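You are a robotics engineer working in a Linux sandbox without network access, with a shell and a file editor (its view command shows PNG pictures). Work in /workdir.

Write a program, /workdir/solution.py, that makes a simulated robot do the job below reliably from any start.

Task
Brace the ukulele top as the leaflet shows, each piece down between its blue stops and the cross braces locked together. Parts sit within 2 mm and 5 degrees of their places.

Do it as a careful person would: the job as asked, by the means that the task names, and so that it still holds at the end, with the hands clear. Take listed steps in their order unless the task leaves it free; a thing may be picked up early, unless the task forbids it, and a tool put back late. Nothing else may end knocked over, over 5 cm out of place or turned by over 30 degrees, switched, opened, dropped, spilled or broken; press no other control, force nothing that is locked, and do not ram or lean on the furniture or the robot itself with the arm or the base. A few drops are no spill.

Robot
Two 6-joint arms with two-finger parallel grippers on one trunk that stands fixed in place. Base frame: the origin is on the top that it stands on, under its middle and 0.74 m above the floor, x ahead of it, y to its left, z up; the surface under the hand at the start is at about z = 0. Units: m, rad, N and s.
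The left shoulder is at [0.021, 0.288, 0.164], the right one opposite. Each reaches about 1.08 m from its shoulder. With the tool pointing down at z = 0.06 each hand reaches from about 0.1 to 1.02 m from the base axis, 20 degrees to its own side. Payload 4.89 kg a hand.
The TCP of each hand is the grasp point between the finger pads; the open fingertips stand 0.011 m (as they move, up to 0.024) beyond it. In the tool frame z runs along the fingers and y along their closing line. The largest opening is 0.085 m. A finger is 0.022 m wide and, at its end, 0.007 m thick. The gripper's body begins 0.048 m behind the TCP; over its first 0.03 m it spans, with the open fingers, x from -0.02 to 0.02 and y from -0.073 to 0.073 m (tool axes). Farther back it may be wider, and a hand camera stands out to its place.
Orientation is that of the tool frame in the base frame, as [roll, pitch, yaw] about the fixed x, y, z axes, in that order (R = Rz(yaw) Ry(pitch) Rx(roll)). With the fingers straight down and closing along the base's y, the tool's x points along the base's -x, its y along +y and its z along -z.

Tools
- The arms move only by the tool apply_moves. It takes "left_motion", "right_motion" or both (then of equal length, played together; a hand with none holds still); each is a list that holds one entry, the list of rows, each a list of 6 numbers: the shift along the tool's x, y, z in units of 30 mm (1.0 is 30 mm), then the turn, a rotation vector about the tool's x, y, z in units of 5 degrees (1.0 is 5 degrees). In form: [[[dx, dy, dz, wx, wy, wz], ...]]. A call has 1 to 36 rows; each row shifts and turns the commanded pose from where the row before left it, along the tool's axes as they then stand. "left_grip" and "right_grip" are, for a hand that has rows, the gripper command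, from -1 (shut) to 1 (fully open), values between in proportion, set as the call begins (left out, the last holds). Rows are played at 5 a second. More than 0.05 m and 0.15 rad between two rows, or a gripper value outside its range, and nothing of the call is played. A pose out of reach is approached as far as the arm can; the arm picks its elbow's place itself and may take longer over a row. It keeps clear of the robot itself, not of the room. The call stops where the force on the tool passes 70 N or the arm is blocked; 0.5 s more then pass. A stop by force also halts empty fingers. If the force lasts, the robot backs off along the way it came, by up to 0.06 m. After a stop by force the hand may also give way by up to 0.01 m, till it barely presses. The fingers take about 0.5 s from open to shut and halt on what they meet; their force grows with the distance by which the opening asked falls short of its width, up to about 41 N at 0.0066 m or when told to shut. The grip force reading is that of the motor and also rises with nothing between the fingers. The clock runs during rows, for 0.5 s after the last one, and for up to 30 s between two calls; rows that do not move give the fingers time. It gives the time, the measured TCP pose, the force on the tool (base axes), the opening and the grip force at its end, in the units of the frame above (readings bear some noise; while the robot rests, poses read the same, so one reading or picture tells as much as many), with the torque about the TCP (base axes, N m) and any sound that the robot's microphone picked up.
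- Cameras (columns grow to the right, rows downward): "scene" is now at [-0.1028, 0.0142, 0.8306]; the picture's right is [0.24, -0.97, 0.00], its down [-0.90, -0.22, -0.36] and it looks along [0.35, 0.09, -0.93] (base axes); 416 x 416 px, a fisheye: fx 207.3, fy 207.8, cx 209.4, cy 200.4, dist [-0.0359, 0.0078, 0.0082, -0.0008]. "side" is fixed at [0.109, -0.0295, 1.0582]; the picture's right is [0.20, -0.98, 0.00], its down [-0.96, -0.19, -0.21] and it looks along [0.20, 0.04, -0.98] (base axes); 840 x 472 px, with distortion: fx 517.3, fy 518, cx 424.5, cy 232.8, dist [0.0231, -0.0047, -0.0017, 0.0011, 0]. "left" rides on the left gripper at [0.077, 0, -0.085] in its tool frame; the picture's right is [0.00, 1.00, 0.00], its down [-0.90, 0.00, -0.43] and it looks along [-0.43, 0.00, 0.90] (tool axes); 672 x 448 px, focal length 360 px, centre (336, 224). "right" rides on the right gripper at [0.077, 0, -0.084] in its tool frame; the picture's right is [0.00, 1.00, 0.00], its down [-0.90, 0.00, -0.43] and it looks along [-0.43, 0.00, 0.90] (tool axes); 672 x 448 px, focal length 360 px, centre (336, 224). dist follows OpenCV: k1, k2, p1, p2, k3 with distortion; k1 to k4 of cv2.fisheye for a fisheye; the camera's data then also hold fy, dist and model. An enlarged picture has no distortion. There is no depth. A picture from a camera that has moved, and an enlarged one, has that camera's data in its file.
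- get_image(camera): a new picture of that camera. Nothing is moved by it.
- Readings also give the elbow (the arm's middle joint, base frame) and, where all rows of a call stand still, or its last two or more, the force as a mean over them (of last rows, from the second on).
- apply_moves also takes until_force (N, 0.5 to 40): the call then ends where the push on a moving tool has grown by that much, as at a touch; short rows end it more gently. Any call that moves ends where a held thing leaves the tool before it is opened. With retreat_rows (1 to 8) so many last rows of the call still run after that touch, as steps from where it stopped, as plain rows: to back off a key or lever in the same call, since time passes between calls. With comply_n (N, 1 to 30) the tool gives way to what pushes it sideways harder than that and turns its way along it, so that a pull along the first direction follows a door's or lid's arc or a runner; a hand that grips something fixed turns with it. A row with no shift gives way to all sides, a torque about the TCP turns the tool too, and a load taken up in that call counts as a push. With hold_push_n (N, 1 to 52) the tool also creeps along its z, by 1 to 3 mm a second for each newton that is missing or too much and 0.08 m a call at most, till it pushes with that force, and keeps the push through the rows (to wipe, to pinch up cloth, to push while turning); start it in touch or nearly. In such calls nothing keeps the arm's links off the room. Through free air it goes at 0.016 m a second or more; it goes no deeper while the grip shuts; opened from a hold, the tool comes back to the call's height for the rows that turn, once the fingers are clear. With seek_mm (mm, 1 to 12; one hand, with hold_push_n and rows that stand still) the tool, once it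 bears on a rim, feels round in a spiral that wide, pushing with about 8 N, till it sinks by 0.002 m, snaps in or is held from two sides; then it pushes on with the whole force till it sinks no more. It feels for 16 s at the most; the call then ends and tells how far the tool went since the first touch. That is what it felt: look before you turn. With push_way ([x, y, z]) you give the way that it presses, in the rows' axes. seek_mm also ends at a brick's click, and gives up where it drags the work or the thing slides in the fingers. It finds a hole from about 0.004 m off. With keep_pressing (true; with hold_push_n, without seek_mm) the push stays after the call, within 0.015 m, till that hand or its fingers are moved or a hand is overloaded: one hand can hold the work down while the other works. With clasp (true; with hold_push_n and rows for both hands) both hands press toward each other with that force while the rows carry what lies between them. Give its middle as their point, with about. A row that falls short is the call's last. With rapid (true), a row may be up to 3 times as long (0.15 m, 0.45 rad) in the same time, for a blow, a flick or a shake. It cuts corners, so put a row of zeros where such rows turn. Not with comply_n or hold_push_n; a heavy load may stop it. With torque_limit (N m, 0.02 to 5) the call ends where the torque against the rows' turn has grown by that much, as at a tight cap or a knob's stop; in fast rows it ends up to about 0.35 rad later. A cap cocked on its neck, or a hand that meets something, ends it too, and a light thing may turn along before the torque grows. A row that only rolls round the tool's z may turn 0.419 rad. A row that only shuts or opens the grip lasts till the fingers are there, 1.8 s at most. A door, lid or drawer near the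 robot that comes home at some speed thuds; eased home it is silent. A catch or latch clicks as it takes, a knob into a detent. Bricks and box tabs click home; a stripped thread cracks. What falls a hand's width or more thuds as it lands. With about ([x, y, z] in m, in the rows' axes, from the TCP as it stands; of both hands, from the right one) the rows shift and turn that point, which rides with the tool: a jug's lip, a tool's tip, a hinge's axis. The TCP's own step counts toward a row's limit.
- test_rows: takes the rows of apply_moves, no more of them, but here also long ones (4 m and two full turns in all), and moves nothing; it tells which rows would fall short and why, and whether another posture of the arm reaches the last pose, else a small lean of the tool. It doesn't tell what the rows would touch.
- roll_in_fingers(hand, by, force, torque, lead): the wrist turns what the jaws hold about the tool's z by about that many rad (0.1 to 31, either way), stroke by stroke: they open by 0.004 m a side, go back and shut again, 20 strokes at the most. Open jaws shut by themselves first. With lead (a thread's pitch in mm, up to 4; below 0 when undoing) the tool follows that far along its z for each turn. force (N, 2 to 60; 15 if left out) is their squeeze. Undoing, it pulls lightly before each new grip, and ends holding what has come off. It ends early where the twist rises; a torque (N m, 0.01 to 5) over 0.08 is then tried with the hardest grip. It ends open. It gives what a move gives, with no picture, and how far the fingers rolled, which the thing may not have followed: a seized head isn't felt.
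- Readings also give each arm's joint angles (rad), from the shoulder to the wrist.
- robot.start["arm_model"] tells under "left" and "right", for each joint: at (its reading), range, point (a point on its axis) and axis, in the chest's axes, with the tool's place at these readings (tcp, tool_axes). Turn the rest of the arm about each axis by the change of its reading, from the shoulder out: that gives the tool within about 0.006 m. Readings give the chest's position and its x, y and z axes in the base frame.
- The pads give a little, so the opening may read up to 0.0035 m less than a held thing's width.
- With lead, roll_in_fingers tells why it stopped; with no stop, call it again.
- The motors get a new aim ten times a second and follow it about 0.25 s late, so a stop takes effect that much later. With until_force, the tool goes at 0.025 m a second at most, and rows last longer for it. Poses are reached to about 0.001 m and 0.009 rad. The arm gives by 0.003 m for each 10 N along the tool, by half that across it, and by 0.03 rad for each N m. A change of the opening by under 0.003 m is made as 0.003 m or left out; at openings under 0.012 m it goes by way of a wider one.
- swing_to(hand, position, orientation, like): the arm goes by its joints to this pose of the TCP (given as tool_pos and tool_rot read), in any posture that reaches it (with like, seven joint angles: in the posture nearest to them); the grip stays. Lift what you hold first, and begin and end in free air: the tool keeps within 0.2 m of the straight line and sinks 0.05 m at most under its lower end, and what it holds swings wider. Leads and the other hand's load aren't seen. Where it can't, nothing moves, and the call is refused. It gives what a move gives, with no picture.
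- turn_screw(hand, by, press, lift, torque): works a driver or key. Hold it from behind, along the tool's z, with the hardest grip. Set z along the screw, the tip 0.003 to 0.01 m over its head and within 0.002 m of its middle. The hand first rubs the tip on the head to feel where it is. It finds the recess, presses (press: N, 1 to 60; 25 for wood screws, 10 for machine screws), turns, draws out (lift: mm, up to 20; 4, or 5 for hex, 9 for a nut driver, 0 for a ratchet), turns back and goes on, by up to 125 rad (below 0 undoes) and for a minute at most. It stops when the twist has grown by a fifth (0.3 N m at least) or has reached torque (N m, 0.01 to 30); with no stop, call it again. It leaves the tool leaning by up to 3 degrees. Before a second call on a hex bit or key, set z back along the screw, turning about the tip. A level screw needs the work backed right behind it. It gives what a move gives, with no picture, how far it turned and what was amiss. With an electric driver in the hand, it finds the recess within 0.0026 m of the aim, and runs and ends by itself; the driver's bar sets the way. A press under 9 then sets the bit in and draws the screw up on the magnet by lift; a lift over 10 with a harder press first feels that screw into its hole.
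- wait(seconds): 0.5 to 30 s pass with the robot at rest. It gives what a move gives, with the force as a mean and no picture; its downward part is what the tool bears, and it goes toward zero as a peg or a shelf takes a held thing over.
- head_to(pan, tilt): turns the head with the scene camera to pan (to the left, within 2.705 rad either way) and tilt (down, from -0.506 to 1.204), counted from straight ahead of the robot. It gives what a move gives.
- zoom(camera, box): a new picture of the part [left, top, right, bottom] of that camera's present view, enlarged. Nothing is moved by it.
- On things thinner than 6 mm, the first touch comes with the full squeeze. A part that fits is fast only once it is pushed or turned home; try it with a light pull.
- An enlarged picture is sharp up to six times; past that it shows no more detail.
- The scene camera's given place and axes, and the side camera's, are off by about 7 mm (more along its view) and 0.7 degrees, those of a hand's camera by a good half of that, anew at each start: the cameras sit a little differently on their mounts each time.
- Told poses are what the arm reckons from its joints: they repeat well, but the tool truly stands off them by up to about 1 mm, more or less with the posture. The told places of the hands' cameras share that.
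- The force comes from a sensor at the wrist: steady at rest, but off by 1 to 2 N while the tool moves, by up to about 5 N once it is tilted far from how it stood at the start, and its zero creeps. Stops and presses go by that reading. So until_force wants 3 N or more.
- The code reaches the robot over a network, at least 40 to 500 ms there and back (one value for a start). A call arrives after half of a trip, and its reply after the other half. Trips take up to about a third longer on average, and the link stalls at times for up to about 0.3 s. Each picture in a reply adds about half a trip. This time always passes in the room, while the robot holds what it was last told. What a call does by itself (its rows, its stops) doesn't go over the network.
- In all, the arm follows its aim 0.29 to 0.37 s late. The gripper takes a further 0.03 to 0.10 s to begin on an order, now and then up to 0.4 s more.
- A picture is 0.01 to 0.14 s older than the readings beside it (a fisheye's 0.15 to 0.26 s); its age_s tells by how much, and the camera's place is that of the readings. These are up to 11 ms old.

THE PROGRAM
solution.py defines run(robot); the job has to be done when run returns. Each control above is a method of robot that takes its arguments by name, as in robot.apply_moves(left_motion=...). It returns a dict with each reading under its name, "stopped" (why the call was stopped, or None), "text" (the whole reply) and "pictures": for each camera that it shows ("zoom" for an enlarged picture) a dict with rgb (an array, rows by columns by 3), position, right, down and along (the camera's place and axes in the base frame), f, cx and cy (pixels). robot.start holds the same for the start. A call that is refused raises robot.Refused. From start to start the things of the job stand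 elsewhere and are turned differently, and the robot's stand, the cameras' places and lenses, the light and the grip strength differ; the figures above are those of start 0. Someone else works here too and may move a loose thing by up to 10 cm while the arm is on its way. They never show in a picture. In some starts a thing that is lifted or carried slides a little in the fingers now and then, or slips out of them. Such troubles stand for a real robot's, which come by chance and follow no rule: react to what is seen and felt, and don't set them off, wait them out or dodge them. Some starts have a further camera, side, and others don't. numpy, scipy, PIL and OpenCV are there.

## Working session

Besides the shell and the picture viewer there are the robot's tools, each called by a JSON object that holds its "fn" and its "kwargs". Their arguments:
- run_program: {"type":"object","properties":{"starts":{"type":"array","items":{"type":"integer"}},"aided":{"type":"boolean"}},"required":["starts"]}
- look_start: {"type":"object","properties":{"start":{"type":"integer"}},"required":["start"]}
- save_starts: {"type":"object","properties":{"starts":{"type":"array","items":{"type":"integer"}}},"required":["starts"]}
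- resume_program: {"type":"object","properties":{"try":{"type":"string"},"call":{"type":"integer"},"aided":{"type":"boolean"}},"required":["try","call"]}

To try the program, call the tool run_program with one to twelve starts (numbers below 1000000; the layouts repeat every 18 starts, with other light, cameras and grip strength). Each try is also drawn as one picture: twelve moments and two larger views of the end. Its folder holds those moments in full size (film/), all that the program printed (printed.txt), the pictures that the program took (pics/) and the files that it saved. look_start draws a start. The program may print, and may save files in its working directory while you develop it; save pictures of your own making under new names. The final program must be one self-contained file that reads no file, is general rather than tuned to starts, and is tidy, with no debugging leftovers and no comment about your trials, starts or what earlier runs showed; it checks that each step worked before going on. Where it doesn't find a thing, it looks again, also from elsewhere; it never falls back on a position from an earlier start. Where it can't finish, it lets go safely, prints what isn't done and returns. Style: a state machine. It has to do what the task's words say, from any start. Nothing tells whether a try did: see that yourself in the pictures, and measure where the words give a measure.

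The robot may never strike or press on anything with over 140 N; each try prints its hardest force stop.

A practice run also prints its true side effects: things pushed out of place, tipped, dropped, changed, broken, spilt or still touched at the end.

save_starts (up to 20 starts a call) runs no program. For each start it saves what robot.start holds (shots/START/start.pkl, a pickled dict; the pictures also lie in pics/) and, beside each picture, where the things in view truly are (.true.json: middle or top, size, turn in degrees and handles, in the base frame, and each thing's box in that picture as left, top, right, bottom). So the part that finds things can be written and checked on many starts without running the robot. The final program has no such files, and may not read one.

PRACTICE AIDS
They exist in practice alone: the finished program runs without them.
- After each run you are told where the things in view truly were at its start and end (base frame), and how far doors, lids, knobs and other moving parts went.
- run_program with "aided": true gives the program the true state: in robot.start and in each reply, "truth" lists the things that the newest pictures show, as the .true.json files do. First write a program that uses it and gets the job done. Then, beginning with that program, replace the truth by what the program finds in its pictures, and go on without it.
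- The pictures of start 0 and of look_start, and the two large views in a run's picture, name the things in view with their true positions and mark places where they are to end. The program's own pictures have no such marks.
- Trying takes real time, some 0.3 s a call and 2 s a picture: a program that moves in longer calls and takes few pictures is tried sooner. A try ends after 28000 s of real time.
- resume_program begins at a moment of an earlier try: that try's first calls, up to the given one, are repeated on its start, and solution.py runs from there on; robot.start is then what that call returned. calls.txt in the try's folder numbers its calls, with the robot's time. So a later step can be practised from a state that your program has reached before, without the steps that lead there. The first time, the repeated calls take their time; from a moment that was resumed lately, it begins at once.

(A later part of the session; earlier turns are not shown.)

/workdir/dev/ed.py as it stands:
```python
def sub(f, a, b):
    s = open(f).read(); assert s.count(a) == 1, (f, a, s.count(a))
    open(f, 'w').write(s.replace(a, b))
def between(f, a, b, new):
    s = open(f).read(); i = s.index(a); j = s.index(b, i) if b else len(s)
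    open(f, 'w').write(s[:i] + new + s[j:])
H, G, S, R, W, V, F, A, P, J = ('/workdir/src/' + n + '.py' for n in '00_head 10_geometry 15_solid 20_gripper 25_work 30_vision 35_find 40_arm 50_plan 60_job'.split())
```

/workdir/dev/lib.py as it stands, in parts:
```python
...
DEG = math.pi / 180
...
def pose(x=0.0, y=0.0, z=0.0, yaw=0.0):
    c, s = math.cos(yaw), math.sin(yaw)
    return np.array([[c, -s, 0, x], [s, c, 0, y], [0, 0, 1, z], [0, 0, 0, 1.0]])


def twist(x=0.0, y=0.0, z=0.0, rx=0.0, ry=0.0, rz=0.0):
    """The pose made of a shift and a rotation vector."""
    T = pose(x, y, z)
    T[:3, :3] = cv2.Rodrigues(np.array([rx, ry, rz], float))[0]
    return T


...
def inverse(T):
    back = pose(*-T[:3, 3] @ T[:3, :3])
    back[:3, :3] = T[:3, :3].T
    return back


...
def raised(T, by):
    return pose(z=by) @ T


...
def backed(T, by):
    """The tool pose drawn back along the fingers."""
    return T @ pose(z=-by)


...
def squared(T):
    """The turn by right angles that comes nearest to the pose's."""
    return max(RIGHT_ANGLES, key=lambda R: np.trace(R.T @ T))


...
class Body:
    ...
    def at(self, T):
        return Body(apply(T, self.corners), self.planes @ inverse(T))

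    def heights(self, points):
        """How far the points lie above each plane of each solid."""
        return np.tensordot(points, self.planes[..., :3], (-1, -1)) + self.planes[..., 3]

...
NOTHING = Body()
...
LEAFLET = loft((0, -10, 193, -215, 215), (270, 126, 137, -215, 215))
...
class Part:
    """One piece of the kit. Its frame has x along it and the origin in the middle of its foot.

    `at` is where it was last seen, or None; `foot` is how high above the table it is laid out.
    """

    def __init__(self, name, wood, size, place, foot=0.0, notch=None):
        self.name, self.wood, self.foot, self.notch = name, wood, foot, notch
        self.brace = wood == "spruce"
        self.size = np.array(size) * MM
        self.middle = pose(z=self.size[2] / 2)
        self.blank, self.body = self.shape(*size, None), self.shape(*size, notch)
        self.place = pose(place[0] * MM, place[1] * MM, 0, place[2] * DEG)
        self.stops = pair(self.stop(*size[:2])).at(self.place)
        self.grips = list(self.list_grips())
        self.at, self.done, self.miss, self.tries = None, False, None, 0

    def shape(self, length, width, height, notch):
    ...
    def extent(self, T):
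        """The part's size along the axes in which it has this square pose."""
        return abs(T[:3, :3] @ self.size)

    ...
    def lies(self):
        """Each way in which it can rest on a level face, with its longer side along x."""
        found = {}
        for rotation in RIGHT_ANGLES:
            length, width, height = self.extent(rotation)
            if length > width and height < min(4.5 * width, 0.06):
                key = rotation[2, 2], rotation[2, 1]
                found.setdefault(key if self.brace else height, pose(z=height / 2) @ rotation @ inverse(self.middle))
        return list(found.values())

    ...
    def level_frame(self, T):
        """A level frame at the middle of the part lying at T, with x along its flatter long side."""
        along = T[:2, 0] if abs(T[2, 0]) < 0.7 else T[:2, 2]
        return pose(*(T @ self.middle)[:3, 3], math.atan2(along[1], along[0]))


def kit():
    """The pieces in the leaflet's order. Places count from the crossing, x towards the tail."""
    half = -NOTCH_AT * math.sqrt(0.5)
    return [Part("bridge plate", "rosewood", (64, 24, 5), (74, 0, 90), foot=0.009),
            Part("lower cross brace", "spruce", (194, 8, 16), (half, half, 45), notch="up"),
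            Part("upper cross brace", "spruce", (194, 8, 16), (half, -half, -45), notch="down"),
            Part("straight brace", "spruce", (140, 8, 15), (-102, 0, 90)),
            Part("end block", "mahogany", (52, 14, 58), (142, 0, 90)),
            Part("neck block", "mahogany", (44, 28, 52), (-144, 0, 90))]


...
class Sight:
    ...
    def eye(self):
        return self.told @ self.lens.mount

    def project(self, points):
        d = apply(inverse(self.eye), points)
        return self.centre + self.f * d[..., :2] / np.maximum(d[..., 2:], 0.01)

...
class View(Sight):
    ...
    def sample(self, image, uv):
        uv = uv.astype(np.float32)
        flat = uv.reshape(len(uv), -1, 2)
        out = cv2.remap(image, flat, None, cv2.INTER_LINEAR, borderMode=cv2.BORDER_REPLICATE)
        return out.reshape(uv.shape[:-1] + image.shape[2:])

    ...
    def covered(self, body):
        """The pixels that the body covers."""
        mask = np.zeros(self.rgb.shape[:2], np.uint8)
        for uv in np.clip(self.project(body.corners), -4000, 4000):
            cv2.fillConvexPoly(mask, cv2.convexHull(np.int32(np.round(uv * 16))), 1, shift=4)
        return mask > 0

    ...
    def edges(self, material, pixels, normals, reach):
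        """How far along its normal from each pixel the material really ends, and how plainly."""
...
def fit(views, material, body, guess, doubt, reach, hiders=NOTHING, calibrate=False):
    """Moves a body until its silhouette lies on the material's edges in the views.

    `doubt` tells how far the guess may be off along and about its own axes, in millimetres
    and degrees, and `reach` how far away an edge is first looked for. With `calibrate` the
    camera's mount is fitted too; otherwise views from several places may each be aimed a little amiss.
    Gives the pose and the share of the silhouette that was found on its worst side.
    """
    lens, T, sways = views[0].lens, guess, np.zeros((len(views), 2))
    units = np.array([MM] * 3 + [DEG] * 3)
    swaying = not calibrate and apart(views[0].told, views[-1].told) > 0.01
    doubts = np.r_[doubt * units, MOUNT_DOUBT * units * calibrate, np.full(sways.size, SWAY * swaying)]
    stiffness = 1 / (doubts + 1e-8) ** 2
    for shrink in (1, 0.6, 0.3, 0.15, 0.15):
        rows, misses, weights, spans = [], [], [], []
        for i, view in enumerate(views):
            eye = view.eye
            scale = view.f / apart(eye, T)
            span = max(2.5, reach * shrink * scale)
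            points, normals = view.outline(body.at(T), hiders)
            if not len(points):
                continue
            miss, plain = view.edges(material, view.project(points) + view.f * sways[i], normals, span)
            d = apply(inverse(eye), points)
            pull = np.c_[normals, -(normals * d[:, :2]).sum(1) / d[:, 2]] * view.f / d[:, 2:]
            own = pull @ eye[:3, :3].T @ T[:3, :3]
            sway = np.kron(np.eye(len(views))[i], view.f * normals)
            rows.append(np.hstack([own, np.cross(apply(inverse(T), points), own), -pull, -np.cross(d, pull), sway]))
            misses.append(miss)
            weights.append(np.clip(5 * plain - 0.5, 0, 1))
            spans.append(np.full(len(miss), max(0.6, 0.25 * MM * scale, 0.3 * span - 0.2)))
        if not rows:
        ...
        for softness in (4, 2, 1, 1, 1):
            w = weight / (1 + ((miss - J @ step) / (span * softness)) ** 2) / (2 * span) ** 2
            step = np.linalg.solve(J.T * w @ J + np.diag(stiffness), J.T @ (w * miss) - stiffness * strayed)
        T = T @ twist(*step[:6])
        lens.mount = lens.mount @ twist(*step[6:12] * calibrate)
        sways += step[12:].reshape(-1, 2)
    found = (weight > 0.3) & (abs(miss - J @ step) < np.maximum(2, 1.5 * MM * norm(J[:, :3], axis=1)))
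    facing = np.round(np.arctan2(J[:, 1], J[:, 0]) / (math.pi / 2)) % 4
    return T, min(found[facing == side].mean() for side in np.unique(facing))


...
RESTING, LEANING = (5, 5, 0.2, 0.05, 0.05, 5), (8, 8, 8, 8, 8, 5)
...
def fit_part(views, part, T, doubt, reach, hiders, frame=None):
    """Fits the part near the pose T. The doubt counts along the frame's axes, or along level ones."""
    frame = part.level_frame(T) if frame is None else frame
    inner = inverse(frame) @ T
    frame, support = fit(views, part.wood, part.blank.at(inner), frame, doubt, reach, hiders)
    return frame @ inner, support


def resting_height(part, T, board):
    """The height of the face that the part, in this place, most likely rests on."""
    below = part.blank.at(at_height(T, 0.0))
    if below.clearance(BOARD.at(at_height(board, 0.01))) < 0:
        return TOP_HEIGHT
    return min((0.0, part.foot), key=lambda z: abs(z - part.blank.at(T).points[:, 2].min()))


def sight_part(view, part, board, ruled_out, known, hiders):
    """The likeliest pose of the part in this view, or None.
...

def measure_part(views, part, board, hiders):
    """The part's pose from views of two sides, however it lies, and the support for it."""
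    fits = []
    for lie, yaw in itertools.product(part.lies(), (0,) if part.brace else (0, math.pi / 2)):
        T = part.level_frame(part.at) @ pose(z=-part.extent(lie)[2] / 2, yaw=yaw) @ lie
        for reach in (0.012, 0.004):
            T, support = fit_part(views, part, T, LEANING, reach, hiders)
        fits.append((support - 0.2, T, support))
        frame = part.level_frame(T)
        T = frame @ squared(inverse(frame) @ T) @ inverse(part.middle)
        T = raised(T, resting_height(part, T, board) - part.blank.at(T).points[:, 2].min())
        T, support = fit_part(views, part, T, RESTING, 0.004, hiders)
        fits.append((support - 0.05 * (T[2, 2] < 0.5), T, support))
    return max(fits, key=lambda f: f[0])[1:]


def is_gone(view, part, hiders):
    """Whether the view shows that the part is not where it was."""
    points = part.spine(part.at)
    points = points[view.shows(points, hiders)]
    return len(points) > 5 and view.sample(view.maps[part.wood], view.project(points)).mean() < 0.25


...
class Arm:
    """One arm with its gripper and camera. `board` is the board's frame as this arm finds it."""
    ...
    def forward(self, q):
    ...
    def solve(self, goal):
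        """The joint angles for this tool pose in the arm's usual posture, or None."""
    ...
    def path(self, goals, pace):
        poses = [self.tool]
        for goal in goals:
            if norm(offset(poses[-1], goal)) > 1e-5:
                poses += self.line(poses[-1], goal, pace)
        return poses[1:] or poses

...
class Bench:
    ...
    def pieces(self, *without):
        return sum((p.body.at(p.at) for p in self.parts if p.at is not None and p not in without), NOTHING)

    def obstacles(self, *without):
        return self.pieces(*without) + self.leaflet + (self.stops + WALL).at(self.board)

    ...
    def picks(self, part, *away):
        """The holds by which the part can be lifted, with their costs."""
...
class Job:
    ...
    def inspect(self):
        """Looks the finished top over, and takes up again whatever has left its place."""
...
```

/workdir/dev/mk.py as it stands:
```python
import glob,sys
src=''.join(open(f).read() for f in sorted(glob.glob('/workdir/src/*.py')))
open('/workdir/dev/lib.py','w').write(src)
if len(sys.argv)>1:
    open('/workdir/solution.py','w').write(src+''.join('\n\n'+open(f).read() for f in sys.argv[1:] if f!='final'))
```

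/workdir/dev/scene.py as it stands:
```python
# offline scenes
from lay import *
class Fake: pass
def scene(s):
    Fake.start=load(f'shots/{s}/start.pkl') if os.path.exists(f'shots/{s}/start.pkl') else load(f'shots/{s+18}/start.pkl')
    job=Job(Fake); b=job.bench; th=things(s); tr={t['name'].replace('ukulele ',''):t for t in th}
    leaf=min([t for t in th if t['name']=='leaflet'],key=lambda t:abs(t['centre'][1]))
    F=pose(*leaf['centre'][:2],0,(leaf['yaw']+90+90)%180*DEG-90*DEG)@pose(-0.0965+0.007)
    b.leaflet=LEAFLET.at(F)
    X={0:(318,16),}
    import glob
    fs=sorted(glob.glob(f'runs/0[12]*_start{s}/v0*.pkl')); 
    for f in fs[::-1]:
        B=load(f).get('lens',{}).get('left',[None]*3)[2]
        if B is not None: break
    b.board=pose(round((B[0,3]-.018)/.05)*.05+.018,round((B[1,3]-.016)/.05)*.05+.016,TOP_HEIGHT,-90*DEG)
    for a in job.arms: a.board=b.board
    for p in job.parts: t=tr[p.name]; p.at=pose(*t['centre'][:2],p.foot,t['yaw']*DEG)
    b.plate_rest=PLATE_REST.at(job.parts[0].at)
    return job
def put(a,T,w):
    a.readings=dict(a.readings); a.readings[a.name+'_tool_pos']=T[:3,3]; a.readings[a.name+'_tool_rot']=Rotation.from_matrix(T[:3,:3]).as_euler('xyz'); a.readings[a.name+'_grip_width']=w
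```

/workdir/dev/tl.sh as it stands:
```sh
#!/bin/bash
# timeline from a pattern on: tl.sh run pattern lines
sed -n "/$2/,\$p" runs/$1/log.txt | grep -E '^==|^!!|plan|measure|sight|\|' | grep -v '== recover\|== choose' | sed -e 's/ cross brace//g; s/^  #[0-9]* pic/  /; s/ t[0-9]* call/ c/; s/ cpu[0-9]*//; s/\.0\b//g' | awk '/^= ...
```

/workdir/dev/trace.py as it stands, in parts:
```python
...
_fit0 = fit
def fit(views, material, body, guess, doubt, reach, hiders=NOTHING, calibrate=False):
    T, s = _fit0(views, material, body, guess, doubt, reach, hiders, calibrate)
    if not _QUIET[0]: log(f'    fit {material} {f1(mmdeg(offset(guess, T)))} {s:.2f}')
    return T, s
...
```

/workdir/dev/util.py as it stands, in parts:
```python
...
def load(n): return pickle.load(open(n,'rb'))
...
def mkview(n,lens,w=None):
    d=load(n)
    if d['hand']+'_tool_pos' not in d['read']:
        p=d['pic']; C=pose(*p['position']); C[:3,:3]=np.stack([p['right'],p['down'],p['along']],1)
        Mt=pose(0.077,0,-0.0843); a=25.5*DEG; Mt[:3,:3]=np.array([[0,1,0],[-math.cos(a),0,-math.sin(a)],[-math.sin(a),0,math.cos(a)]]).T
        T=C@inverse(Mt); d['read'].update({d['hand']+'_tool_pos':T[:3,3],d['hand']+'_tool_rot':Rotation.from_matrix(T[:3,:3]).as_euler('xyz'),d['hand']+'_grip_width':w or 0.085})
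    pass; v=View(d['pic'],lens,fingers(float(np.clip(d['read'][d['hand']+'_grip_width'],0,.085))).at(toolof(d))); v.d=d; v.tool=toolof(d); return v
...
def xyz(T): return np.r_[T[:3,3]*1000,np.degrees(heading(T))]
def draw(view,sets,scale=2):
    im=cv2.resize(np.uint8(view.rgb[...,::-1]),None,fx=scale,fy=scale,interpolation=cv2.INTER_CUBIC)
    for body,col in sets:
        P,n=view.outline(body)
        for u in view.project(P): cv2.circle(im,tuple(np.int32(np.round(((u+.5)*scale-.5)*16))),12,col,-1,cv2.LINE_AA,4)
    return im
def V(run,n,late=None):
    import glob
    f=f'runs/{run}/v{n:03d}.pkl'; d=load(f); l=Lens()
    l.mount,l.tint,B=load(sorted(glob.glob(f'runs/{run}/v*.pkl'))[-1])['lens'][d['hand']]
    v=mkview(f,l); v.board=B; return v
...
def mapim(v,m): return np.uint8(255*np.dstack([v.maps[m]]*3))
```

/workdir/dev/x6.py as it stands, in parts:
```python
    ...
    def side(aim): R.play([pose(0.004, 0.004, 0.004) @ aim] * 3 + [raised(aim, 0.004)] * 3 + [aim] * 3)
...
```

```bash
cd /workdir && python3 - <<'E'
import sys; sys.path.insert(0,'dev')
from util import *
import glob
st=load('shots/0/start.pkl')
class R: start=st
a=Arm(R,'left',1)
L=LEAFLET.at(pose(0.397-0.067,0.72))
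def links(q):
    T,p,ax=a.forward(q)
    return T,p,[L.heights(np.linspace(u,v,8)).max(-1).min()*1000 for u,v in zip(p[2:],np.vstack([p[3:],T[:3,3]]))]
best=[]
for f in sorted(glob.glob('runs/027_start0/v*.pkl'))[-14:]:
    d=load(f); q=d['read'].get('left_joint angles')
    T,p,ds=links(np.array(q)[a.real]); print(f[-8:-4],xyz(T).round(),T[:3,2].round(2),np.round(ds), (p[3:5]*1000).round().tolist())
    if T[2,2]>-0.8:
        T,p,ds=links(a.solve(backed(T,0.08))); print('   backed',np.round(ds),(p[3:5]*1000).round().tolist())
E
sed -n '/== hand_over straight/,/== seat/p' runs/027_start0/log.txt | cut -c1-150
```

```text
v221 [474. 576. 330. 149.] [ 0.  0. -1.] [302. 302. 202.  60.] [[316.0, 614.0, 572.0], [395.0, 514.0, 572.0]]
v222 [254. 220. 329. 148.] [-0. -0. -1.] [368. 368. 284. 284.] [[195.0, 372.0, 571.0], [159.0, 250.0, 571.0]]
v223 [431. 357. 116. 148.] [-0.21  0.13 -0.97] [119. 116. 167. 148.] [[373.0, 442.0, 370.0], [385.0, 316.0, 370.0]]
v224 [ 363.  382.  360. -180.] [-0.01  0.   -1.  ] [352. 333. 232. 123.] [[230.0, 470.0, 603.0], [270.0, 349.0, 603.0]]
v225 [238. 215. 330. -52.] [ 0.  0. -1.] [377. 377. 290. 290.] [[186.0, 368.0, 572.0], [143.0, 248.0, 572.0]]
v226 [532. 522. 331. -52.] [ 0. -0. -1.] [302. 302. 203.  76.] [[382.0, 586.0, 572.0], [443.0, 475.0, 572.0]]
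v227 [354. 414. 116. -31.] [-0.  0. -1.] [260. 210.  91.  91.] [[210.0, 484.0, 358.0], [265.0, 370.0, 358.0]]
v228 [355. 413.  26. -32.] [-0.   -0.01 -1.  ] [220. 170.  91.  91.] [[209.0, 485.0, 268.0], [265.0, 371.0, 268.0]]
v229 [349. 216. 125.   0.] [ 0.01 -0.71 -0.71] [244. 203. 167. 189.] [[213.0, 471.0, 330.0], [259.0, 353.0, 330.0]]
   backed [284. 223. 129. 132.] [[204.0, 503.0, 400.0], [272.0, 396.0, 400.0]]
v230 [ 451.  500.  360. -180.] [ 0. -0. -1.] [330. 332. 232.  90.] [[299.0, 557.0, 602.0], [365.0, 448.0, 602.0]]
v231 [ 451.  500.  360. -180.] [ 0. -0. -1.] [330. 332. 232.  90.] [[299.0, 557.0, 602.0], [365.0, 448.0, 602.0]]
v232 [ 451.  500.  360. -180.] [ 0. -0. -1.] [330. 332. 232.  90.] [[299.0, 557.0, 602.0], [365.0, 448.0, 602.0]]
v233 [ 451.  500.  360. -180.] [ 0. -0. -1.] [330. 332. 232.  90.] [[299.0, 557.0, 602.0], [365.0, 448.0, 602.0]]
v234 [ 451.  500.  360. -180.] [ 0. -0. -1.] [330. 332. 232.  90.] [[299.0, 557.0, 602.0], [365.0, 448.0, 602.0]]
== hand_over straight brace t1642 call854 cpu275
  #856 t1647 l [348.1 215.4 125.2 0.1] e[0.1 -0.1 -0.1 -0.0 0.4 0.2] F[-1.1 0.9 -1.5] M[-2.6 -1.3 0.5] w14.7 g40 
  #858 t1654 r [300.6 123.0 185.4 180.0] e[-0.6 -0.3 0.5 -0.0 -0.0 0.1] F[-0.2 2.4 -1.3] M[-0.9 -0.1 -0.3] w20.0 g0 
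  #859 pic v229 right
    fit spruce [-2.7 -0.3 0.6 0.3 -0.8 0.4] 0.84
  #860 t1656 r [304.3 157.1 153.6 -179.5] e[-0.4 0.2 -0.1 -0.2 -0.2 -0.3] F[-0.6 1.7 -1.5] M[-0.1 -0.5 -0.7] w20.0 g0 
  #861 t1659 r [303.3 187.1 123.3 -179.5] e[0.2 0.2 0.5 0.0 0.1 0.1] F[-0.9 1.4 -2.1] M[0.7 -0.8 -1.1] w20.0 g0 
  #862 t1660 r [303.3 186.9 123.3 -179.5] e[0.0 -0.1 -0.1 -0.1 0.0 -0.0] F[-0.5 1.3 -0.8] M[2.2 -0.3 -0.3] w8.0 g41 
  #863 t1662 l [348.1 215.3 125.1 0.0] e[-0.0 -0.0 0.1 -0.0 -0.1 0.1] F[-1.0 1.0 -1.4] M[-2.6 -1.2 0.5] w26.9 g0 
  #864 t1664 l [347.4 271.6 181.7 0.2] e[-0.3 0.2 0.2 -0.1 -0.1 -0.3] F[-1.0 0.0 -2.0] M[-2.3 -1.4 0.4] w26.9 g0 
  #867 t1674 l [450.6 500.1 360.2 -180.0] e[-0.6 0.1 -0.2 0.0 -0.2 -0.0] F[-0.2 -0.9 -0.4] M[0.9 -0.2 0.0] w26.9 g0 
  #868 pic v230 right
    fit spruce [1.5 -0.5 0.9 -0.1 -0.6 0.3] 0.74
== seat straight brace t1660 call868 cpu276
```

```bash
cd /workdir && python3 - <<'E'
import sys; sys.path.insert(0,'dev')
from util import *
import glob
out=[]
for f in sorted(glob.glob('runs/027_start0/v*.pkl')):
    d=load(f)
    if d['hand']=='left' and d['pic']['position'][1]>0.5: out.append(int(f[-7:-4]))
print(out)
ims=[]
for n in (out[0],out[len(out)//2],221,226):
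    v=V('027_start0',n); im=np.uint8(v.rgb[...,::-1]).copy()
    P=LEAFLET.at(pose(0.397-0.067,0.72)).corners[0]
    for u in v.project(P): cv2.circle(im,tuple(np.int32(u)),3,(0,0,255),-1)
    cv2.putText(im,str(n),(5,20),0,.7,(255,0,0),2); ims.append(im)
cv2.imwrite('view/pl.png',np.vstack([np.hstack(ims[:2]),np.hstack(ims[2:])]))
E
```

```text
[11, 62, 69, 76, 77, 83, 90, 97, 98, 104, 111, 118, 119, 125, 132, 139, 140, 146, 153, 154, 160, 167, 174, 175, 181, 188, 195, 196, 202, 209, 216, 217, 221]
```

View /workdir/view/pl.png

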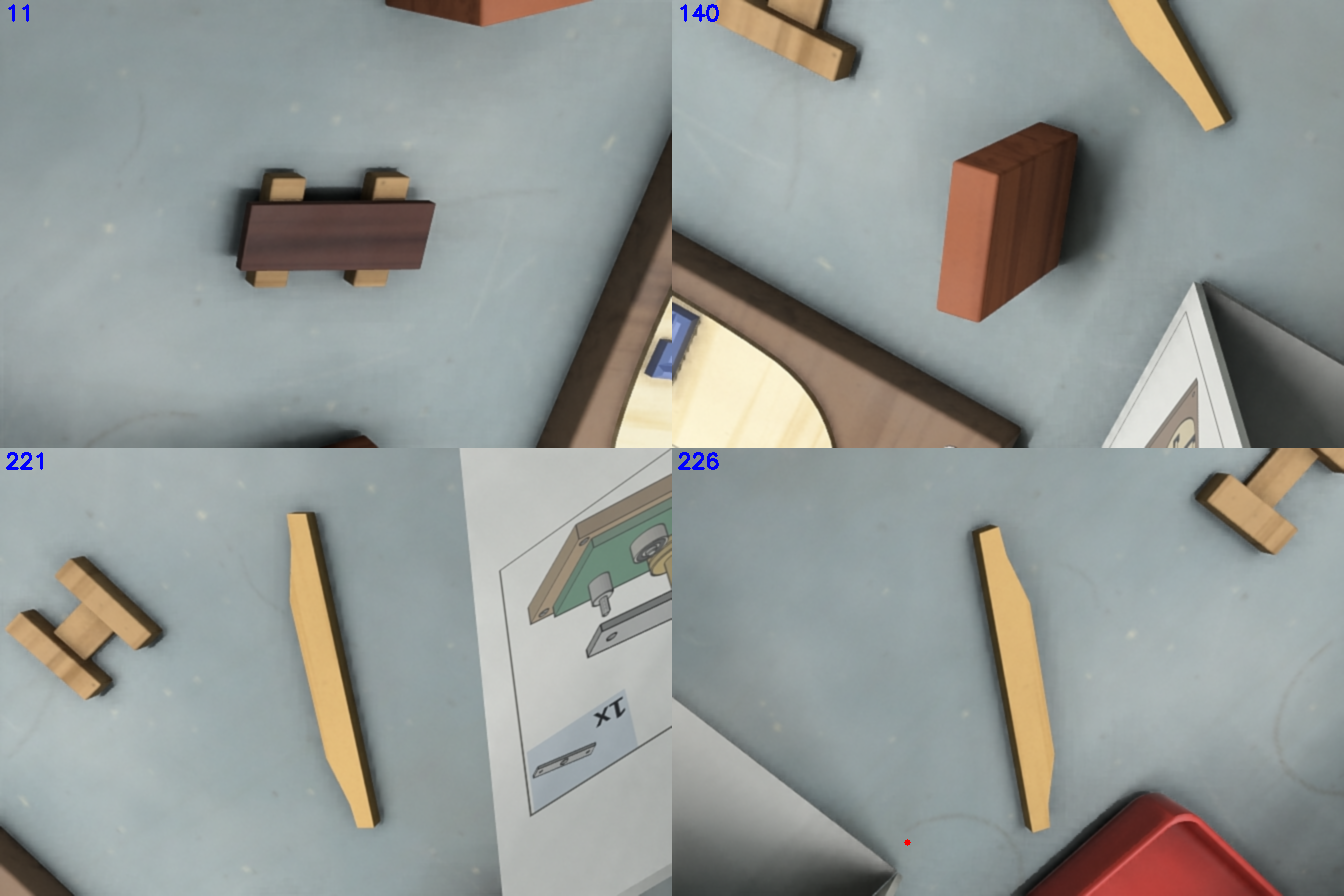

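```bash
cd /workdir && python3 - <<'E'
import sys; sys.path.insert(0,'dev')
from util import *
import glob
for n in [62,69,76,83,97,118,139,160,174,195,216,221]:
    v=V('027_start0',n)
    w=v.rgb.min(-1); row=w[60]; 
    k=np.argmax(np.diff(row[380:]))+380
    d=v.eye[:3,:3]@np.array([(k-v.centre[0])/v.f,(60-v.centre[1])/v.f,1]); 
    t=(0.2-v.eye[2,3])/d[2]
    print(n,xyz(v.tool).round(),k,((v.eye[:3,3]+t*d)*1000).round())
E
awk '/^  #[0-9]* t[0-9]* l /{gsub(/\[/,"[ "); if ($6>370 && $7<320) print}' runs/027_start0/log.txt | cut -c1-110 | head
```

```text
62 [475. 576. 330. 148.] 648 [413. 577. 200.]
69 [474. 577. 330. 149.] 414 [385. 533. 200.]
76 [477. 575. 330. 148.] 412 [387. 532. 200.]
83 [476. 576. 329. 148.] 644 [413. 575. 200.]
97 [476. 575. 329. 148.] 647 [413. 575. 200.]
118 [476. 576. 329. 149.] 645 [413. 575. 200.]
139 [477. 574. 328. 148.] 411 [387. 532. 200.]
160 [475. 576. 328. 148.] 653 [414. 578. 200.]
174 [477. 574. 328. 148.] 411 [387. 532. 200.]
195 [474. 576. 330. 148.] 655 [413. 577. 200.]
216 [476. 574. 328. 148.] 646 [413. 575. 200.]
221 [474. 576. 330. 149.] 464 [390. 542. 200.]
  #248 t518 l [ 398.0 376.2 43.7 148.4] e[ 0.2 0.1 -0.3 -0.3 -0.0 0.2] F[ 0.2 -0.3 0.2] M[ 0.2 0.4 0.2] w14.7 
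  #249 t521 l [ 398.1 376.4 24.4 148.8] e[ 0.2 0.3 -5.0 0.2 -0.4 -0.2] F[ 0.1 -0.1 1.2] M[ 0.1 0.0 0.2] w14.7 
  #250 t522 l [ 398.1 376.4 24.4 148.8] e[ 0.0 0.0 0.0 0.0 0.0 0.0] F[ 0.2 -0.1 0.5] M[ 0.0 0.5 0.3] w22.3 g0 
  #251 t525 l [ 398.1 376.4 94.1 148.8] e[ -0.5 -0.3 0.3 -0.0 -0.0 -0.0] F[ -0.4 -0.3 -0.7] M[ 0.3 -0.4 0.1] w
  #822 t1576 l [ 538.0 376.4 78.7 55.7] e[ 0.3 -0.3 -0.6 0.0 0.0 0.1] F[ -0.1 -0.8 0.3] M[ 0.9 -0.1 0.0] w14.0
  #823 t1579 l [ 538.1 376.1 59.4 55.7] e[ 0.1 -0.0 -5.3 0.1 0.0 0.1] F[ 0.3 -0.2 0.9] M[ 0.6 0.4 0.1] w14.0 g
  #824 t1581 l [ 538.1 376.1 59.4 55.7] e[ 0.0 0.0 0.0 0.0 0.0 0.0] F[ 0.2 -0.3 -0.1] M[ 0.4 0.3 0.1] w22.8 g0
  #825 t1583 l [ 538.1 376.2 129.2 55.7] e[ 0.1 -0.2 0.2 0.0 0.0 0.0] F[ 0.0 -0.4 -0.7] M[ 0.5 -0.1 -0.1] w22.
  #849 t1636 l [ 354.3 413.8 116.0 -31.3] e[ -0.8 0.6 -0.6 0.1 -0.2 -0.1] F[ 0.0 -0.7 0.4] M[ 0.8 -0.1 0.1] w2
  #851 t1638 l [ 354.7 413.3 61.7 -31.3] e[ 0.3 -0.1 0.1 0.1 -0.2 -0.1] F[ 0.1 -0.8 0.2] M[ 0.9 0.2 0.1] w26.9
```

```bash
cd /workdir && bash dev/tl.sh 027_start2 'FORCED DROP lower' 30 250; echo; bash dev/tl.sh 027_start6 'FORCED DROP bridge' 16 250; echo; bash dev/tl.sh 027_start5 'FORCED DROP straight' 8 250;  echo; bash dev/tl.sh 027_start7 'FORCED DROP straight' 8 250; for r in 2:lower 6:bridge 5:straight 7:straight; do sed -n "/FORCED DROP ${r#*:}/,\$p" runs/027_start${r%:*}/log.txt | grep -E '^== s|pic v' | awk '/^==/{printf " %s:",$2; next}{printf " %s",substr($3,2)}' | cut -c1-330; echo; done
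```

```text
 ; FORCED DROP lower [322.8 55.2 72 -40]^180 ; SETBACK lower seat forced drop
search lower c139 ; sight lower [316.6 76.1 24.8 141.9]^90
study lower c142 ; measure lower ([315.6 76.7 24.9 142.2]^90 0.92)
decide lower c148 ; plan (0.86 right [-45 -21.5 8 180]^90 16.00 right [-45 -21.5 8 180]^90 None None)
pick lower c148
set_aside lower c155 ; SETBACK lower set_aside stopped in row 15 (right hand): the held thing left the tool; the commanded pose is now th
search lower c158 ; sight lower [346.1 48.5 24.8 121.8]^90
study lower c161 ; measure lower ([345.7 47.5 24.9 122]^90 0.98) ; SETBACK lower study its notch is not plain to see
search lower c167 ; sight lower [346.2 48.5 24.8 121.8]^90
study lower c170 ; measure lower ([344.6 46.1 24.8 121.9]^90 0.97)
decide lower c176 ; plan (0.86 right [-45 -21.5 8 180]^90 16.00 right [-45 -21.5 8 180]^90 None None)
pick lower c176
set_aside lower c184
study lower c189 ; measure lower ([441.2 -266.4 16 -102.4]^180 0.50) ; SETBACK lower study it is not where it was seen
search lower c195 ; sight lower [441.5 -265.4 -0 77.5]^0
study lower c198 ; measure lower ([441.4 -266.2 16 77.6]^180 0.36) ; SETBACK lower study it is not where it was seen
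search lower c204 ; sight lower [435.5 -272.8 36.8 78.4]^180
study lower c207 ; measure lower ([441.5 -264.1 -0.1 77.6]^0 0.43) ; SETBACK lower study it is not where it was seen
search lower c213 ; sight lower [435.2 -273 36.8 78.6]^180
study lower c216 ; measure lower ([441.2 -266.4 16 77.6]^180 0.27) ; SETBACK lower study it is not where it was seen
search lower c222 ; sight lower None
search lower c225 ; sight lower None
search lower c228 ; sight lower None
search lower c233 ; sight lower None
search lower c236 ; sight lower None
search lower c239 ; sight lower None
search lower c244 ; sight lower None
search lower c249 ; sight lower None
search lower c254 ; sight lower None
search lower c259 ; sight lower None

 ; FORCED DROP bridge plate [366.9 188.1 69.4 -130.4]^180 ; SETBACK bridge plate seat forced drop
search bridge c73 ; sight bridge plate [368.2 187.2 20.8 57]^0
study bridge c76 ; measure bridge plate ([368.2 187.6 20.8 57.2]^0 0.85)
decide bridge c82 ; plan (9.68 left [-29.3 0 27.4 0]^151 24.00 left [-29.3 0 27.4 0]^151 None None)
pick bridge c82
set_aside bridge c90
study bridge c95 ; measure bridge plate ([305.8 407.9 -2.4 126.8]^41 0.28) ; SETBACK bridge plate study it is not where it was seen
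search bridge c102
search bridge c102
search bridge c102 ; sight bridge plate [22 425 -1.5 31.1]^26
study bridge c105 ; SETBACK bridge plate study there is no clear view of it
search bridge c105
search bridge c105
search bridge c105 ; sight bridge plate [21.7 427.1 -2.4 26.3]^21
study bridge c108 ; measure bridge plate ([16.6 421.4 -0 32.1]^0 0.12) ; SETBACK bridge plate study it is not where it was seen
search bridge c116

 ; FORCED DROP straight brace [390.1 72.2 79.4 -166.5]^180 ; SETBACK straight brace seat forced drop
search straight c307 ; sight straight brace [402.2 64.6 0 26.8]^0
study straight c312 ; measure straight brace ([390.8 70.2 24.8 28.2]^90 0.22) ; SETBACK straight brace study it is not where it was seen
search straight c318 ; sight straight brace [397.5 70.5 0 23.8]^0
study straight c321 ; measure straight brace ([391.7 68.4 24.8 29.7]^90 0.51) ; SETBACK straight brace study it is not where it was seen
search straight c327 ; sight straight brace [396.7 70.5 18.1 23.2]^10
study straight c330 ; measure straight brace ([391.4 72 32.6 22.8]^11 0.50) ; SETBACK straight brace study it is not where it was seen
search straight c336 ; sight straight brace [395.1 70 18.3 23.5]^8

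 ; FORCED DROP straight brace [421.8 -4.4 97 -19.4]^180 ; SETBACK straight brace seat forced drop
search straight c264 ; sight straight brace [425.1 1 20.8 162.3]^0
study straight c267 ; measure straight brace ([424.4 -2.2 24.8 160.5]^90 0.50) ; SETBACK straight brace study it is not where it was seen
search straight c273 ; sight straight brace [425.7 1.8 20.8 161.1]^0
study straight c276 ; measure straight brace ([422.8 -4.6 32.1 162.9]^52 0.33) ; SETBACK straight brace study it is not where it was seen
search straight c282 ; sight straight brace [434.3 1.3 0 160.9]^0
study straight c285 ; measure straight brace ([424.6 -1.9 20.8 165.9]^0 0.49) ; SETBACK straight brace study it is not where it was seen
search straight c291 ; sight straight brace [434.3 1.1 0 161]^0
 search: 035 study: 036 037 038 039 set_aside: search: 040 study: 041 042 search: 043 study: 044 045 046 047 set_aside: study: 048 049 search: 050 study: 051 052 search: 053 study: 054 055 search: 056 study: 057 058 search: 059 search: 060 search: 061 search: 062 search: 063 search: 064 search: 065 search: 066 search: 067 search

 search: 020 study: 021 022 023 024 set_aside: study: 025 026 search: search: search: 027 study: search: search: search: 028 study: 029 030 search: search: search: 031 search: 032 search: 033 search: 034 study: search: search: search: 035 search: 036 search: 037 search: 038 study: search: search: search: 039 study: search: searc

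 search: 075 study: 076 077 search: 078 study: 079 080 search: 081 study: 082 083 search: 084 study: 085 086 search: 087 search: 088 search: 089 search: 090 search: 091 search: 092 search: 093 search: 094 search: 095 search: 096 study: 097 098 search: 099 study: 100 101 search: 102 search: 103 study: 104 105 search: 106 search: 

 search: 066 study: 067 068 search: 069 study: 070 071 search: 072 study: 073 074 search: 075 study: 076 077 search: 078 search: 079 search: 080 search: 081 search: 082 search: 083 search: 084 search: 085 study: 086 087 search: 088 search: 089 search: 090 search: 091 search: 092 search: 093 search: 094 search: 095 study: 096 097
```

```bash
cd /workdir && python3 - <<'E'
import sys; sys.path.insert(0,'dev')
from util import *
def tile(spec,name,cols=3,sc=0.66):
    ims=[]
    for run,n in spec:
        v=V(run,n); im=cv2.resize(np.uint8(v.rgb[...,::-1]),None,fx=sc,fy=sc,interpolation=cv2.INTER_AREA)
        cv2.putText(im,f'{run[9:]}:{n}',(5,18),0,.6,(255,0,0),2); ims.append(im)
    while len(ims)%cols: ims.append(ims[0]*0)
    cv2.imwrite(name,np.vstack([np.hstack(ims[i:i+cols]) for i in range(0,len(ims),cols)]))
tile([('027_start2',n) for n in (48,49,50)]+[('027_start6',n) for n in (25,26,27)]+[('027_start5',n) for n in (75,76,77)]+[('027_start7',n) for n in (66,67,68)],'view/pl.png')
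E
cat >> dev/util.py <<'E'
def tile(spec,name='view/pl.png',cols=3,sc=0.66):
    ims=[]
    for run,n in spec:
        v=V(run,n); im=cv2.resize(np.uint8(v.rgb[...,::-1]),None,fx=sc,fy=sc,interpolation=cv2.INTER_AREA)
        cv2.putText(im,f'{run[9:]}:{n}',(5,18),0,.6,(255,0,0),2); ims.append(im)
    while len(ims)%cols: ims.append(ims[0]*0)
    cv2.imwrite(name,np.vstack([np.hstack(ims[i:i+cols]) for i in range(0,len(ims),cols)]))
E
```

```text
(no output)
```

View /workdir/view/pl.png

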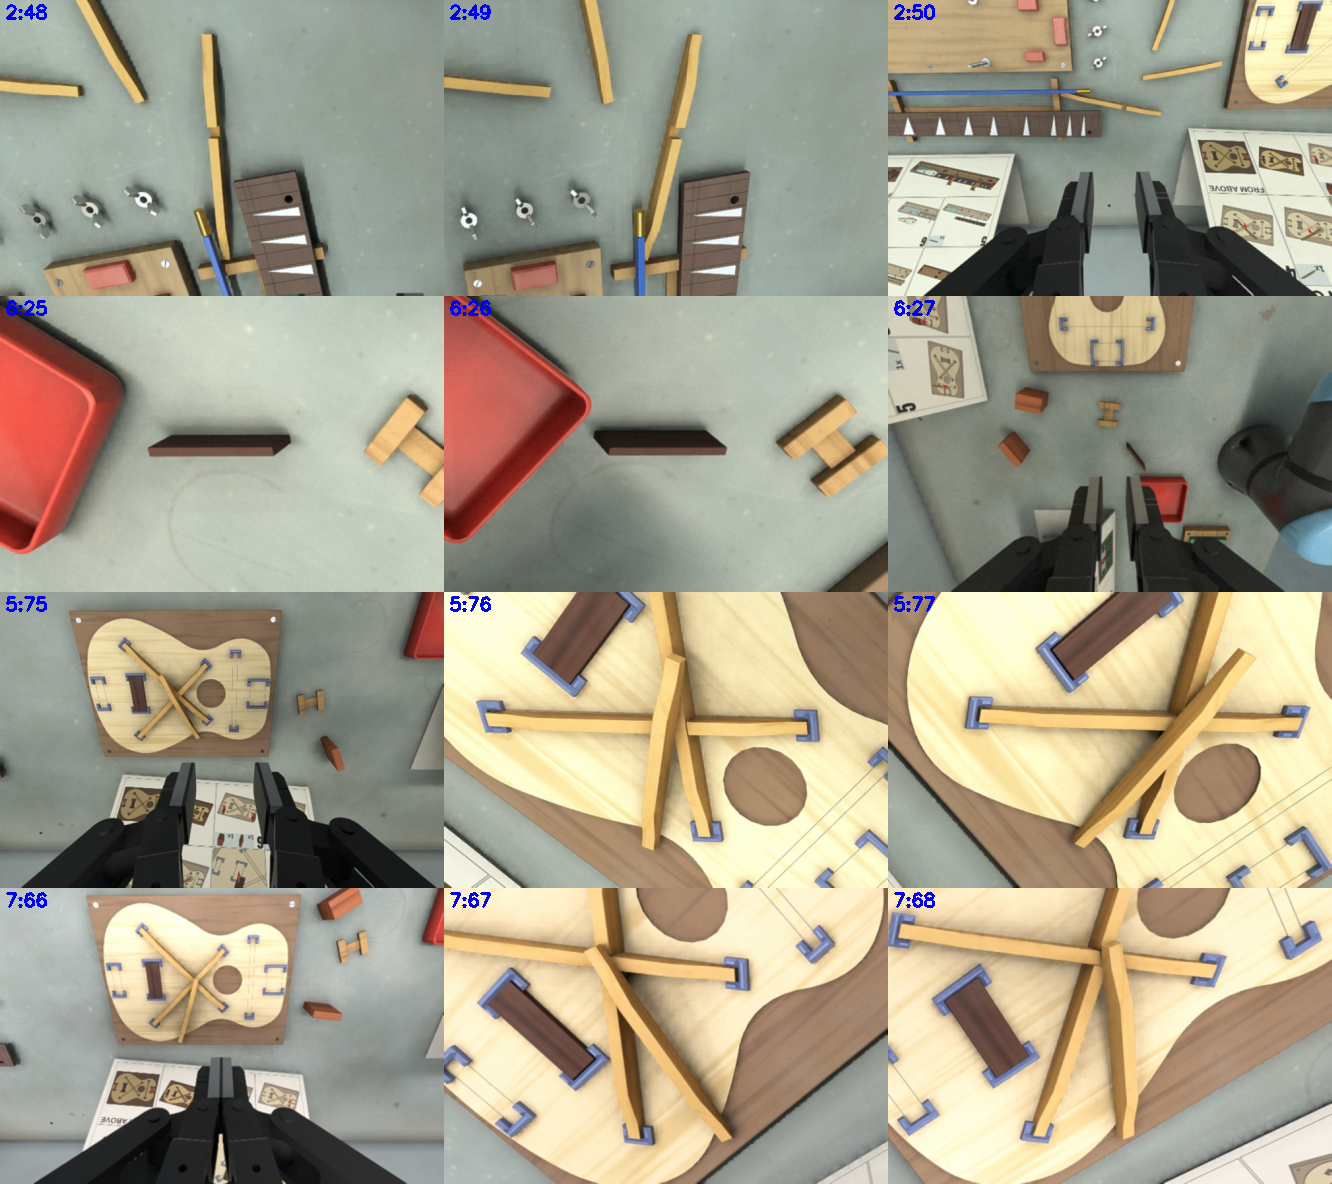

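```bash
cd /workdir && cp -r src dev/src_027 && python3 - <<'E'
import sys; sys.path.insert(0,'dev')
from ed import *
# kin
sub(W,'''        self.at, self.done, self.miss, self.tries = None, False, None, 0
''','''        self.at, self.done, self.miss, self.tries, self.kin = None, False, None, 0, []
''')
sub(W,'''    `at` is where it was last seen, or None; `foot` is how high above the table it is laid out.
''','''    `at` is where it was last seen, or None; `foot` is how high above the table it is laid out;
    `kin` are the other pieces of the same wood.
''')
sub(W,'min(4.5 * width, 0.06)','min(5 * width, 0.06)')
between(W,'    return [Part("bridge plate"',None,'''    parts = [Part("bridge plate", "rosewood", (64, 24, 5), (74, 0, 90), foot=0.009),
             Part("lower cross brace", "spruce", (194, 8, 16), (half, half, 45), notch="up"),
             Part("upper cross brace", "spruce", (194, 8, 16), (half, -half, -45), notch="down"),
             Part("straight brace", "spruce", (140, 8, 15), (-102, 0, 90)),
             Part("end block", "mahogany", (52, 14, 58), (142, 0, 90)),
             Part("neck block", "mahogany", (44, 28, 52), (-144, 0, 90))]
    for part in parts:
        part.kin = [other for other in parts if other is not part and other.wood == part.wood]
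    return parts


def bodies(parts):
    """Those of the parts whose places are known, as one body."""
    return sum((part.body.at(part.at) for part in parts if part.at is not None), NOTHING)


''')
sub(P,'''        return sum((p.body.at(p.at) for p in self.parts if p.at is not None and p not in without), NOTHING)
''','''        return bodies(part for part in self.parts if part not in without)
''')
sub(V,'def fit(views, material, body, guess, doubt, reach, hiders=NOTHING, calibrate=False):','def fit(views, material, body, guess, doubt, reach, hiders=NOTHING, alike=NOTHING, calibrate=False):')
between(V,'    `doubt` tells how far','    lens, T, sways','''    `doubt` tells how far the guess may be off along and about its own axes, in millimetres and
    degrees, and `reach` how far away an edge is first looked for. Edges that may belong to the
    body `alike` are left out. With `calibrate` the camera's mount is fitted too; otherwise views
    from several places may each be aimed a little amiss. Gives the pose and its support: the
    share of the silhouette that was found, with the most weight on its worst side.
    """
''')
sub(V,'''    for shrink in (1, 0.6, 0.3, 0.15, 0.15):
        rows, misses, weights, spans = [], [], [], []
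''','''    blind = [cv2.dilate(np.float32(view.covered(alike)), np.ones((7, 7))) for view in views]
    for shrink in (1, 0.6, 0.3, 0.15, 0.15):
        rows, misses, weights, spans, total = [], [], [], [], 0
''')
sub(V,'''            if not len(points):
                continue
            miss, plain = view.edges(material, view.project(points) + view.f * sways[i], normals, span)
''','''            total += len(points)
            clear = view.sample(blind[i], view.project(points)) < 0.5 if len(points) else []
            if not any(clear):
                continue
            points, normals = points[clear], normals[clear]
            miss, plain = view.edges(material, view.project(points) + view.f * sways[i], normals, span)
''')
sub(V,'''    return T, min(found[facing == side].mean() for side in np.unique(facing))''',
'''    worst = min(found[facing == side].mean() for side in np.unique(facing))
    return T, (2 * worst + found.sum() / total) / 3 * min(1, 4 * len(found) / total)''')
sub(F,'frame, doubt, reach, hiders)\n    return frame @ inner','frame, doubt, reach, hiders, bodies(part.kin))\n    return frame @ inner')
between(F,'def measure_part','def is_gone','''def measure_part(views, part, board, hiders):
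    """The part's pose from views of two sides, however it lies, and the support for it."""
    fits = []
    for lift, slope in itertools.product((0, 0.016, -0.016, 0.032), (0, 0.2, -0.2)):
        for lie, yaw in itertools.product(part.lies(), (0,) if part.brace else (0, math.pi / 2)):
            T = part.level_frame(part.at) @ twist(z=lift, ry=slope) @ pose(z=-part.extent(lie)[2] / 2, yaw=yaw) @ lie
            for reach in (0.012, 0.004):
                T, support = fit_part(views, part, T, LEANING, reach, hiders)
            fits.append((support - 0.15, T, support))
            frame = part.level_frame(T)
            T = frame @ squared(inverse(frame) @ T) @ inverse(part.middle)
            T = raised(T, resting_height(part, T, board) - part.blank.at(T).points[:, 2].min())
            T, support = fit_part(views, part, T, RESTING, 0.004, hiders)
            fits.append((support - 0.04 * (T[2, 2] < 0.5), T, support))
        _, best, support = max(fits, key=lambda f: f[0])
        if support > 0.85:
            break
    return best, support


''')
sub('dev/trace.py','hiders=NOTHING, calibrate=False):\n    T, s = _fit0(views, material, body, guess, doubt, reach, hiders, calibrate)','hiders=NOTHING, alike=NOTHING, calibrate=False):\n    T, s = _fit0(views, material, body, guess, doubt, reach, hiders, alike, calibrate)')
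E
python3 dev/mk.py; cat > dev/t12.py <<'E'
from scene import *
def sh(T): return None if T is None else f'{xyz(T@p.middle).round(1)}^{math.degrees(math.acos(np.clip(T[2,2],-1,1))):.0f} sl{math.degrees(math.asin(T[2,0])):.0f}'
cases=[(2,1,(50,51,52)),(2,1,(53,54,55)),(2,1,(56,57,58)),(6,0,(27,25,26)),(5,3,(75,76,77)),(5,3,(78,79,80)),(5,3,(81,82,83)),(7,3,(66,67,68)),(7,3,(69,70,71)),(7,3,(72,73,74))]
ims=[]
for s,i,(a,b,c) in cases:
    job=scene(s); B=job.bench; run=f'027_start{s}'; vs=[V(run,n) for n in (a,b,c)]; B.board=vs[0].board
    for q in B.parts[:i]: q.at=B.board@q.place; q.done=True
    p=B.parts[i]; p.at=None; t=time.time()
    p.at=sight_part(vs[0],p,B.board,[],B.pieces(),B.obstacles()); print(s,a,'sight',sh(p.at),end=' ')
    if p.at is None: print(); continue
    T,sup=measure_part(vs[1:],p,B.board,B.obstacles(p)); p.at=T
    t=time.time()-t; pk=list(B.picks(p))
    print('measure',sh(T),round(sup,2),f'{t:.1f}s picks',len(pk),min([round(k[0],1) for k in pk],default=None))
    ims.append(cv2.resize(draw(vs[1],[(p.blank.at(T),(0,0,255))],1),None,fx=.6,fy=.6,interpolation=cv2.INTER_AREA))
while len(ims)%3: ims.append(ims[0]*0)
cv2.imwrite('view/pl.png',np.vstack([np.hstack(ims[i:i+3]) for i in range(0,len(ims),3)]))
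E
python3 dev/t12.py
```

```text
2 50 sight [ 441.5 -265.4    8.    77.5]^0 sl-0 measure [ 441.4 -266.2    8.    77.6]^180 sl-0 0.52 12.5s picks 57 0.4
2 53 sight [ 441.8 -265.3    8.    77.5]^0 sl-0 measure [ 441.4 -264.1    7.9   77.6]^0 sl0 0.6 11.0s picks 57 0.4
2 56 sight [ 441.7 -264.8    8.    77.5]^0 sl-0 measure [ 443.  -267.6    4.    79.6]^90 sl-0 0.53 11.3s picks 61 0.4
6 27 sight [309.8 408.6  21.  125.4]^90 sl-0 measure [309.4 411.7  11.9 126.5]^90 sl-0 1.0 1.5s picks 17 0.9
5 75 sight [392.6  67.2  28.3  26.6]^0 sl-0 measure [392.   72.4  40.2  22.7]^11 sl-11 0.9 2.8s picks 34 2.7
5 78 sight [399.1  71.1   7.5  24. ]^0 sl0 measure [393.3  72.5  39.6  22.8]^12 sl-12 0.9 4.3s picks 27 3.1
5 81 sight [400.3  70.7   7.5  24.4]^0 sl-0 measure [392.8  72.5  39.8  22.7]^11 sl-11 0.9 4.4s picks 31 3.0
7 66 sight [425.1   1.1  28.3 162.3]^0 sl-0 measure [427.9   0.   35.1 162.4]^12 sl9 0.92 4.4s picks 82 0.7
7 69 sight [425.7   1.8  28.3 161. ]^0 sl-0 measure [427.8   0.3  35.  162.3]^12 sl9 0.92 3.7s picks 82 0.7
7 72 sight [425.3   2.1  28.3 160.9]^0 sl-0 measure [427.2   0.8  35.7 162.2]^12 sl9 0.92 3.5s picks 82 0.7
```

```bash
cd /workdir && cat > dev/t13.py <<'E'
from scene import *
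import lib,inspect
src=inspect.getsource(lib.fit).replace('    return T, (2 * worst','    INFO[:]=[round(worst,2),round(found.sum()/total,2),[round(found[facing == side].mean(),2) for side in np.unique(facing)],[int((facing == side).sum()) for side in np.unique(facing)]]\n    return T, (2 * worst')
lib.INFO=[]; exec(src,lib.__dict__)
job=scene(2); B=job.bench; p=B.parts[1]; ims=[]
for pair_ in ((48,49),(51,52),(57,58)):
  vs=[V('027_start2',n) for n in pair_]
  for lie in p.lies():
    T=pose(.4415,-.266,0,77.6*DEG)@lie
    T,s=fit_part(vs,p,T,RESTING,0.004,NOTHING); print(pair_,lie[2,1:3],xyz(T@p.middle).round(1),round(s,2),*lib.INFO)
    if lie[2,2]>.5: ims+= [draw(vs[0],[(p.blank.at(T),(0,0,255))],1)[:,220:460],mapim(vs[0],'spruce')[:,220:460]]
cv2.imwrite('view/pl.png',np.hstack(ims))
E
python3 dev/t13.py | sed 's/np.float64//g'
```

```text
(48, 49) [0. 1.] [ 441.1 -266.9    8.    77.5] 0.39 0.12 0.92 [(1.0), (0.93), (0.12), (0.96)] [13, 113, 8, 115]
(48, 49) [1. 0.] [ 442.3 -267.     4.    77.6] 0.27 0.12 0.57 [(0.73), (0.55), (0.12), (0.59)] [15, 83, 8, 150]
(48, 49) [ 0. -1.] [ 441.2 -266.4    8.    77.6] 0.62 0.5 0.87 [(0.77), (0.86), (0.5), (0.93)] [13, 118, 8, 115]
(48, 49) [-1.  0.] [ 440.7 -266.7    4.    77.7] 0.21 0.0 0.63 [(0.69), (0.53), (0.0), (0.88)] [13, 148, 11, 82]
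(51, 52) [0. 1.] [ 441.4 -266.9    8.    77.5] 0.37 0.09 0.92 [(1.0), (0.96), (0.09), (0.96)] [12, 111, 11, 115]
(51, 52) [1. 0.] [ 443.5 -267.3    4.    77.5] 0.35 0.18 0.7 [(0.92), (0.92), (0.18), (0.59)] [12, 80, 11, 150]
(51, 52) [ 0. -1.] [ 441.4 -266.2    8.    77.5] 0.52 0.36 0.84 [(0.77), (0.84), (0.36), (0.9)] [13, 116, 11, 115]
(51, 52) [-1.  0.] [ 443.5 -267.2    4.    77.4] 0.26 0.09 0.6 [(0.42), (0.77), (0.09), (0.38)] [12, 147, 11, 82]
(57, 58) [0. 1.] [ 441.1 -266.8    8.    77.5] 0.31 0.0 0.92 [(1.0), (0.95), (0.0), (0.96)] [13, 111, 11, 114]
(57, 58) [1. 0.] [ 439.6 -265.7    4.1   77.6] 0.18 0.0 0.53 [(0.55), (0.08), (0.0), (0.81)] [11, 80, 11, 149]
(57, 58) [ 0. -1.] [ 441.2 -266.4    8.    77.6] 0.47 0.27 0.86 [(0.77), (0.86), (0.27), (0.93)] [13, 114, 11, 115]
(57, 58) [-1.  0.] [ 442.3 -267.4    4.    77.7] 0.21 0.09 0.44 [(0.55), (0.48), (0.09), (0.41)] [11, 146, 11, 82]
```

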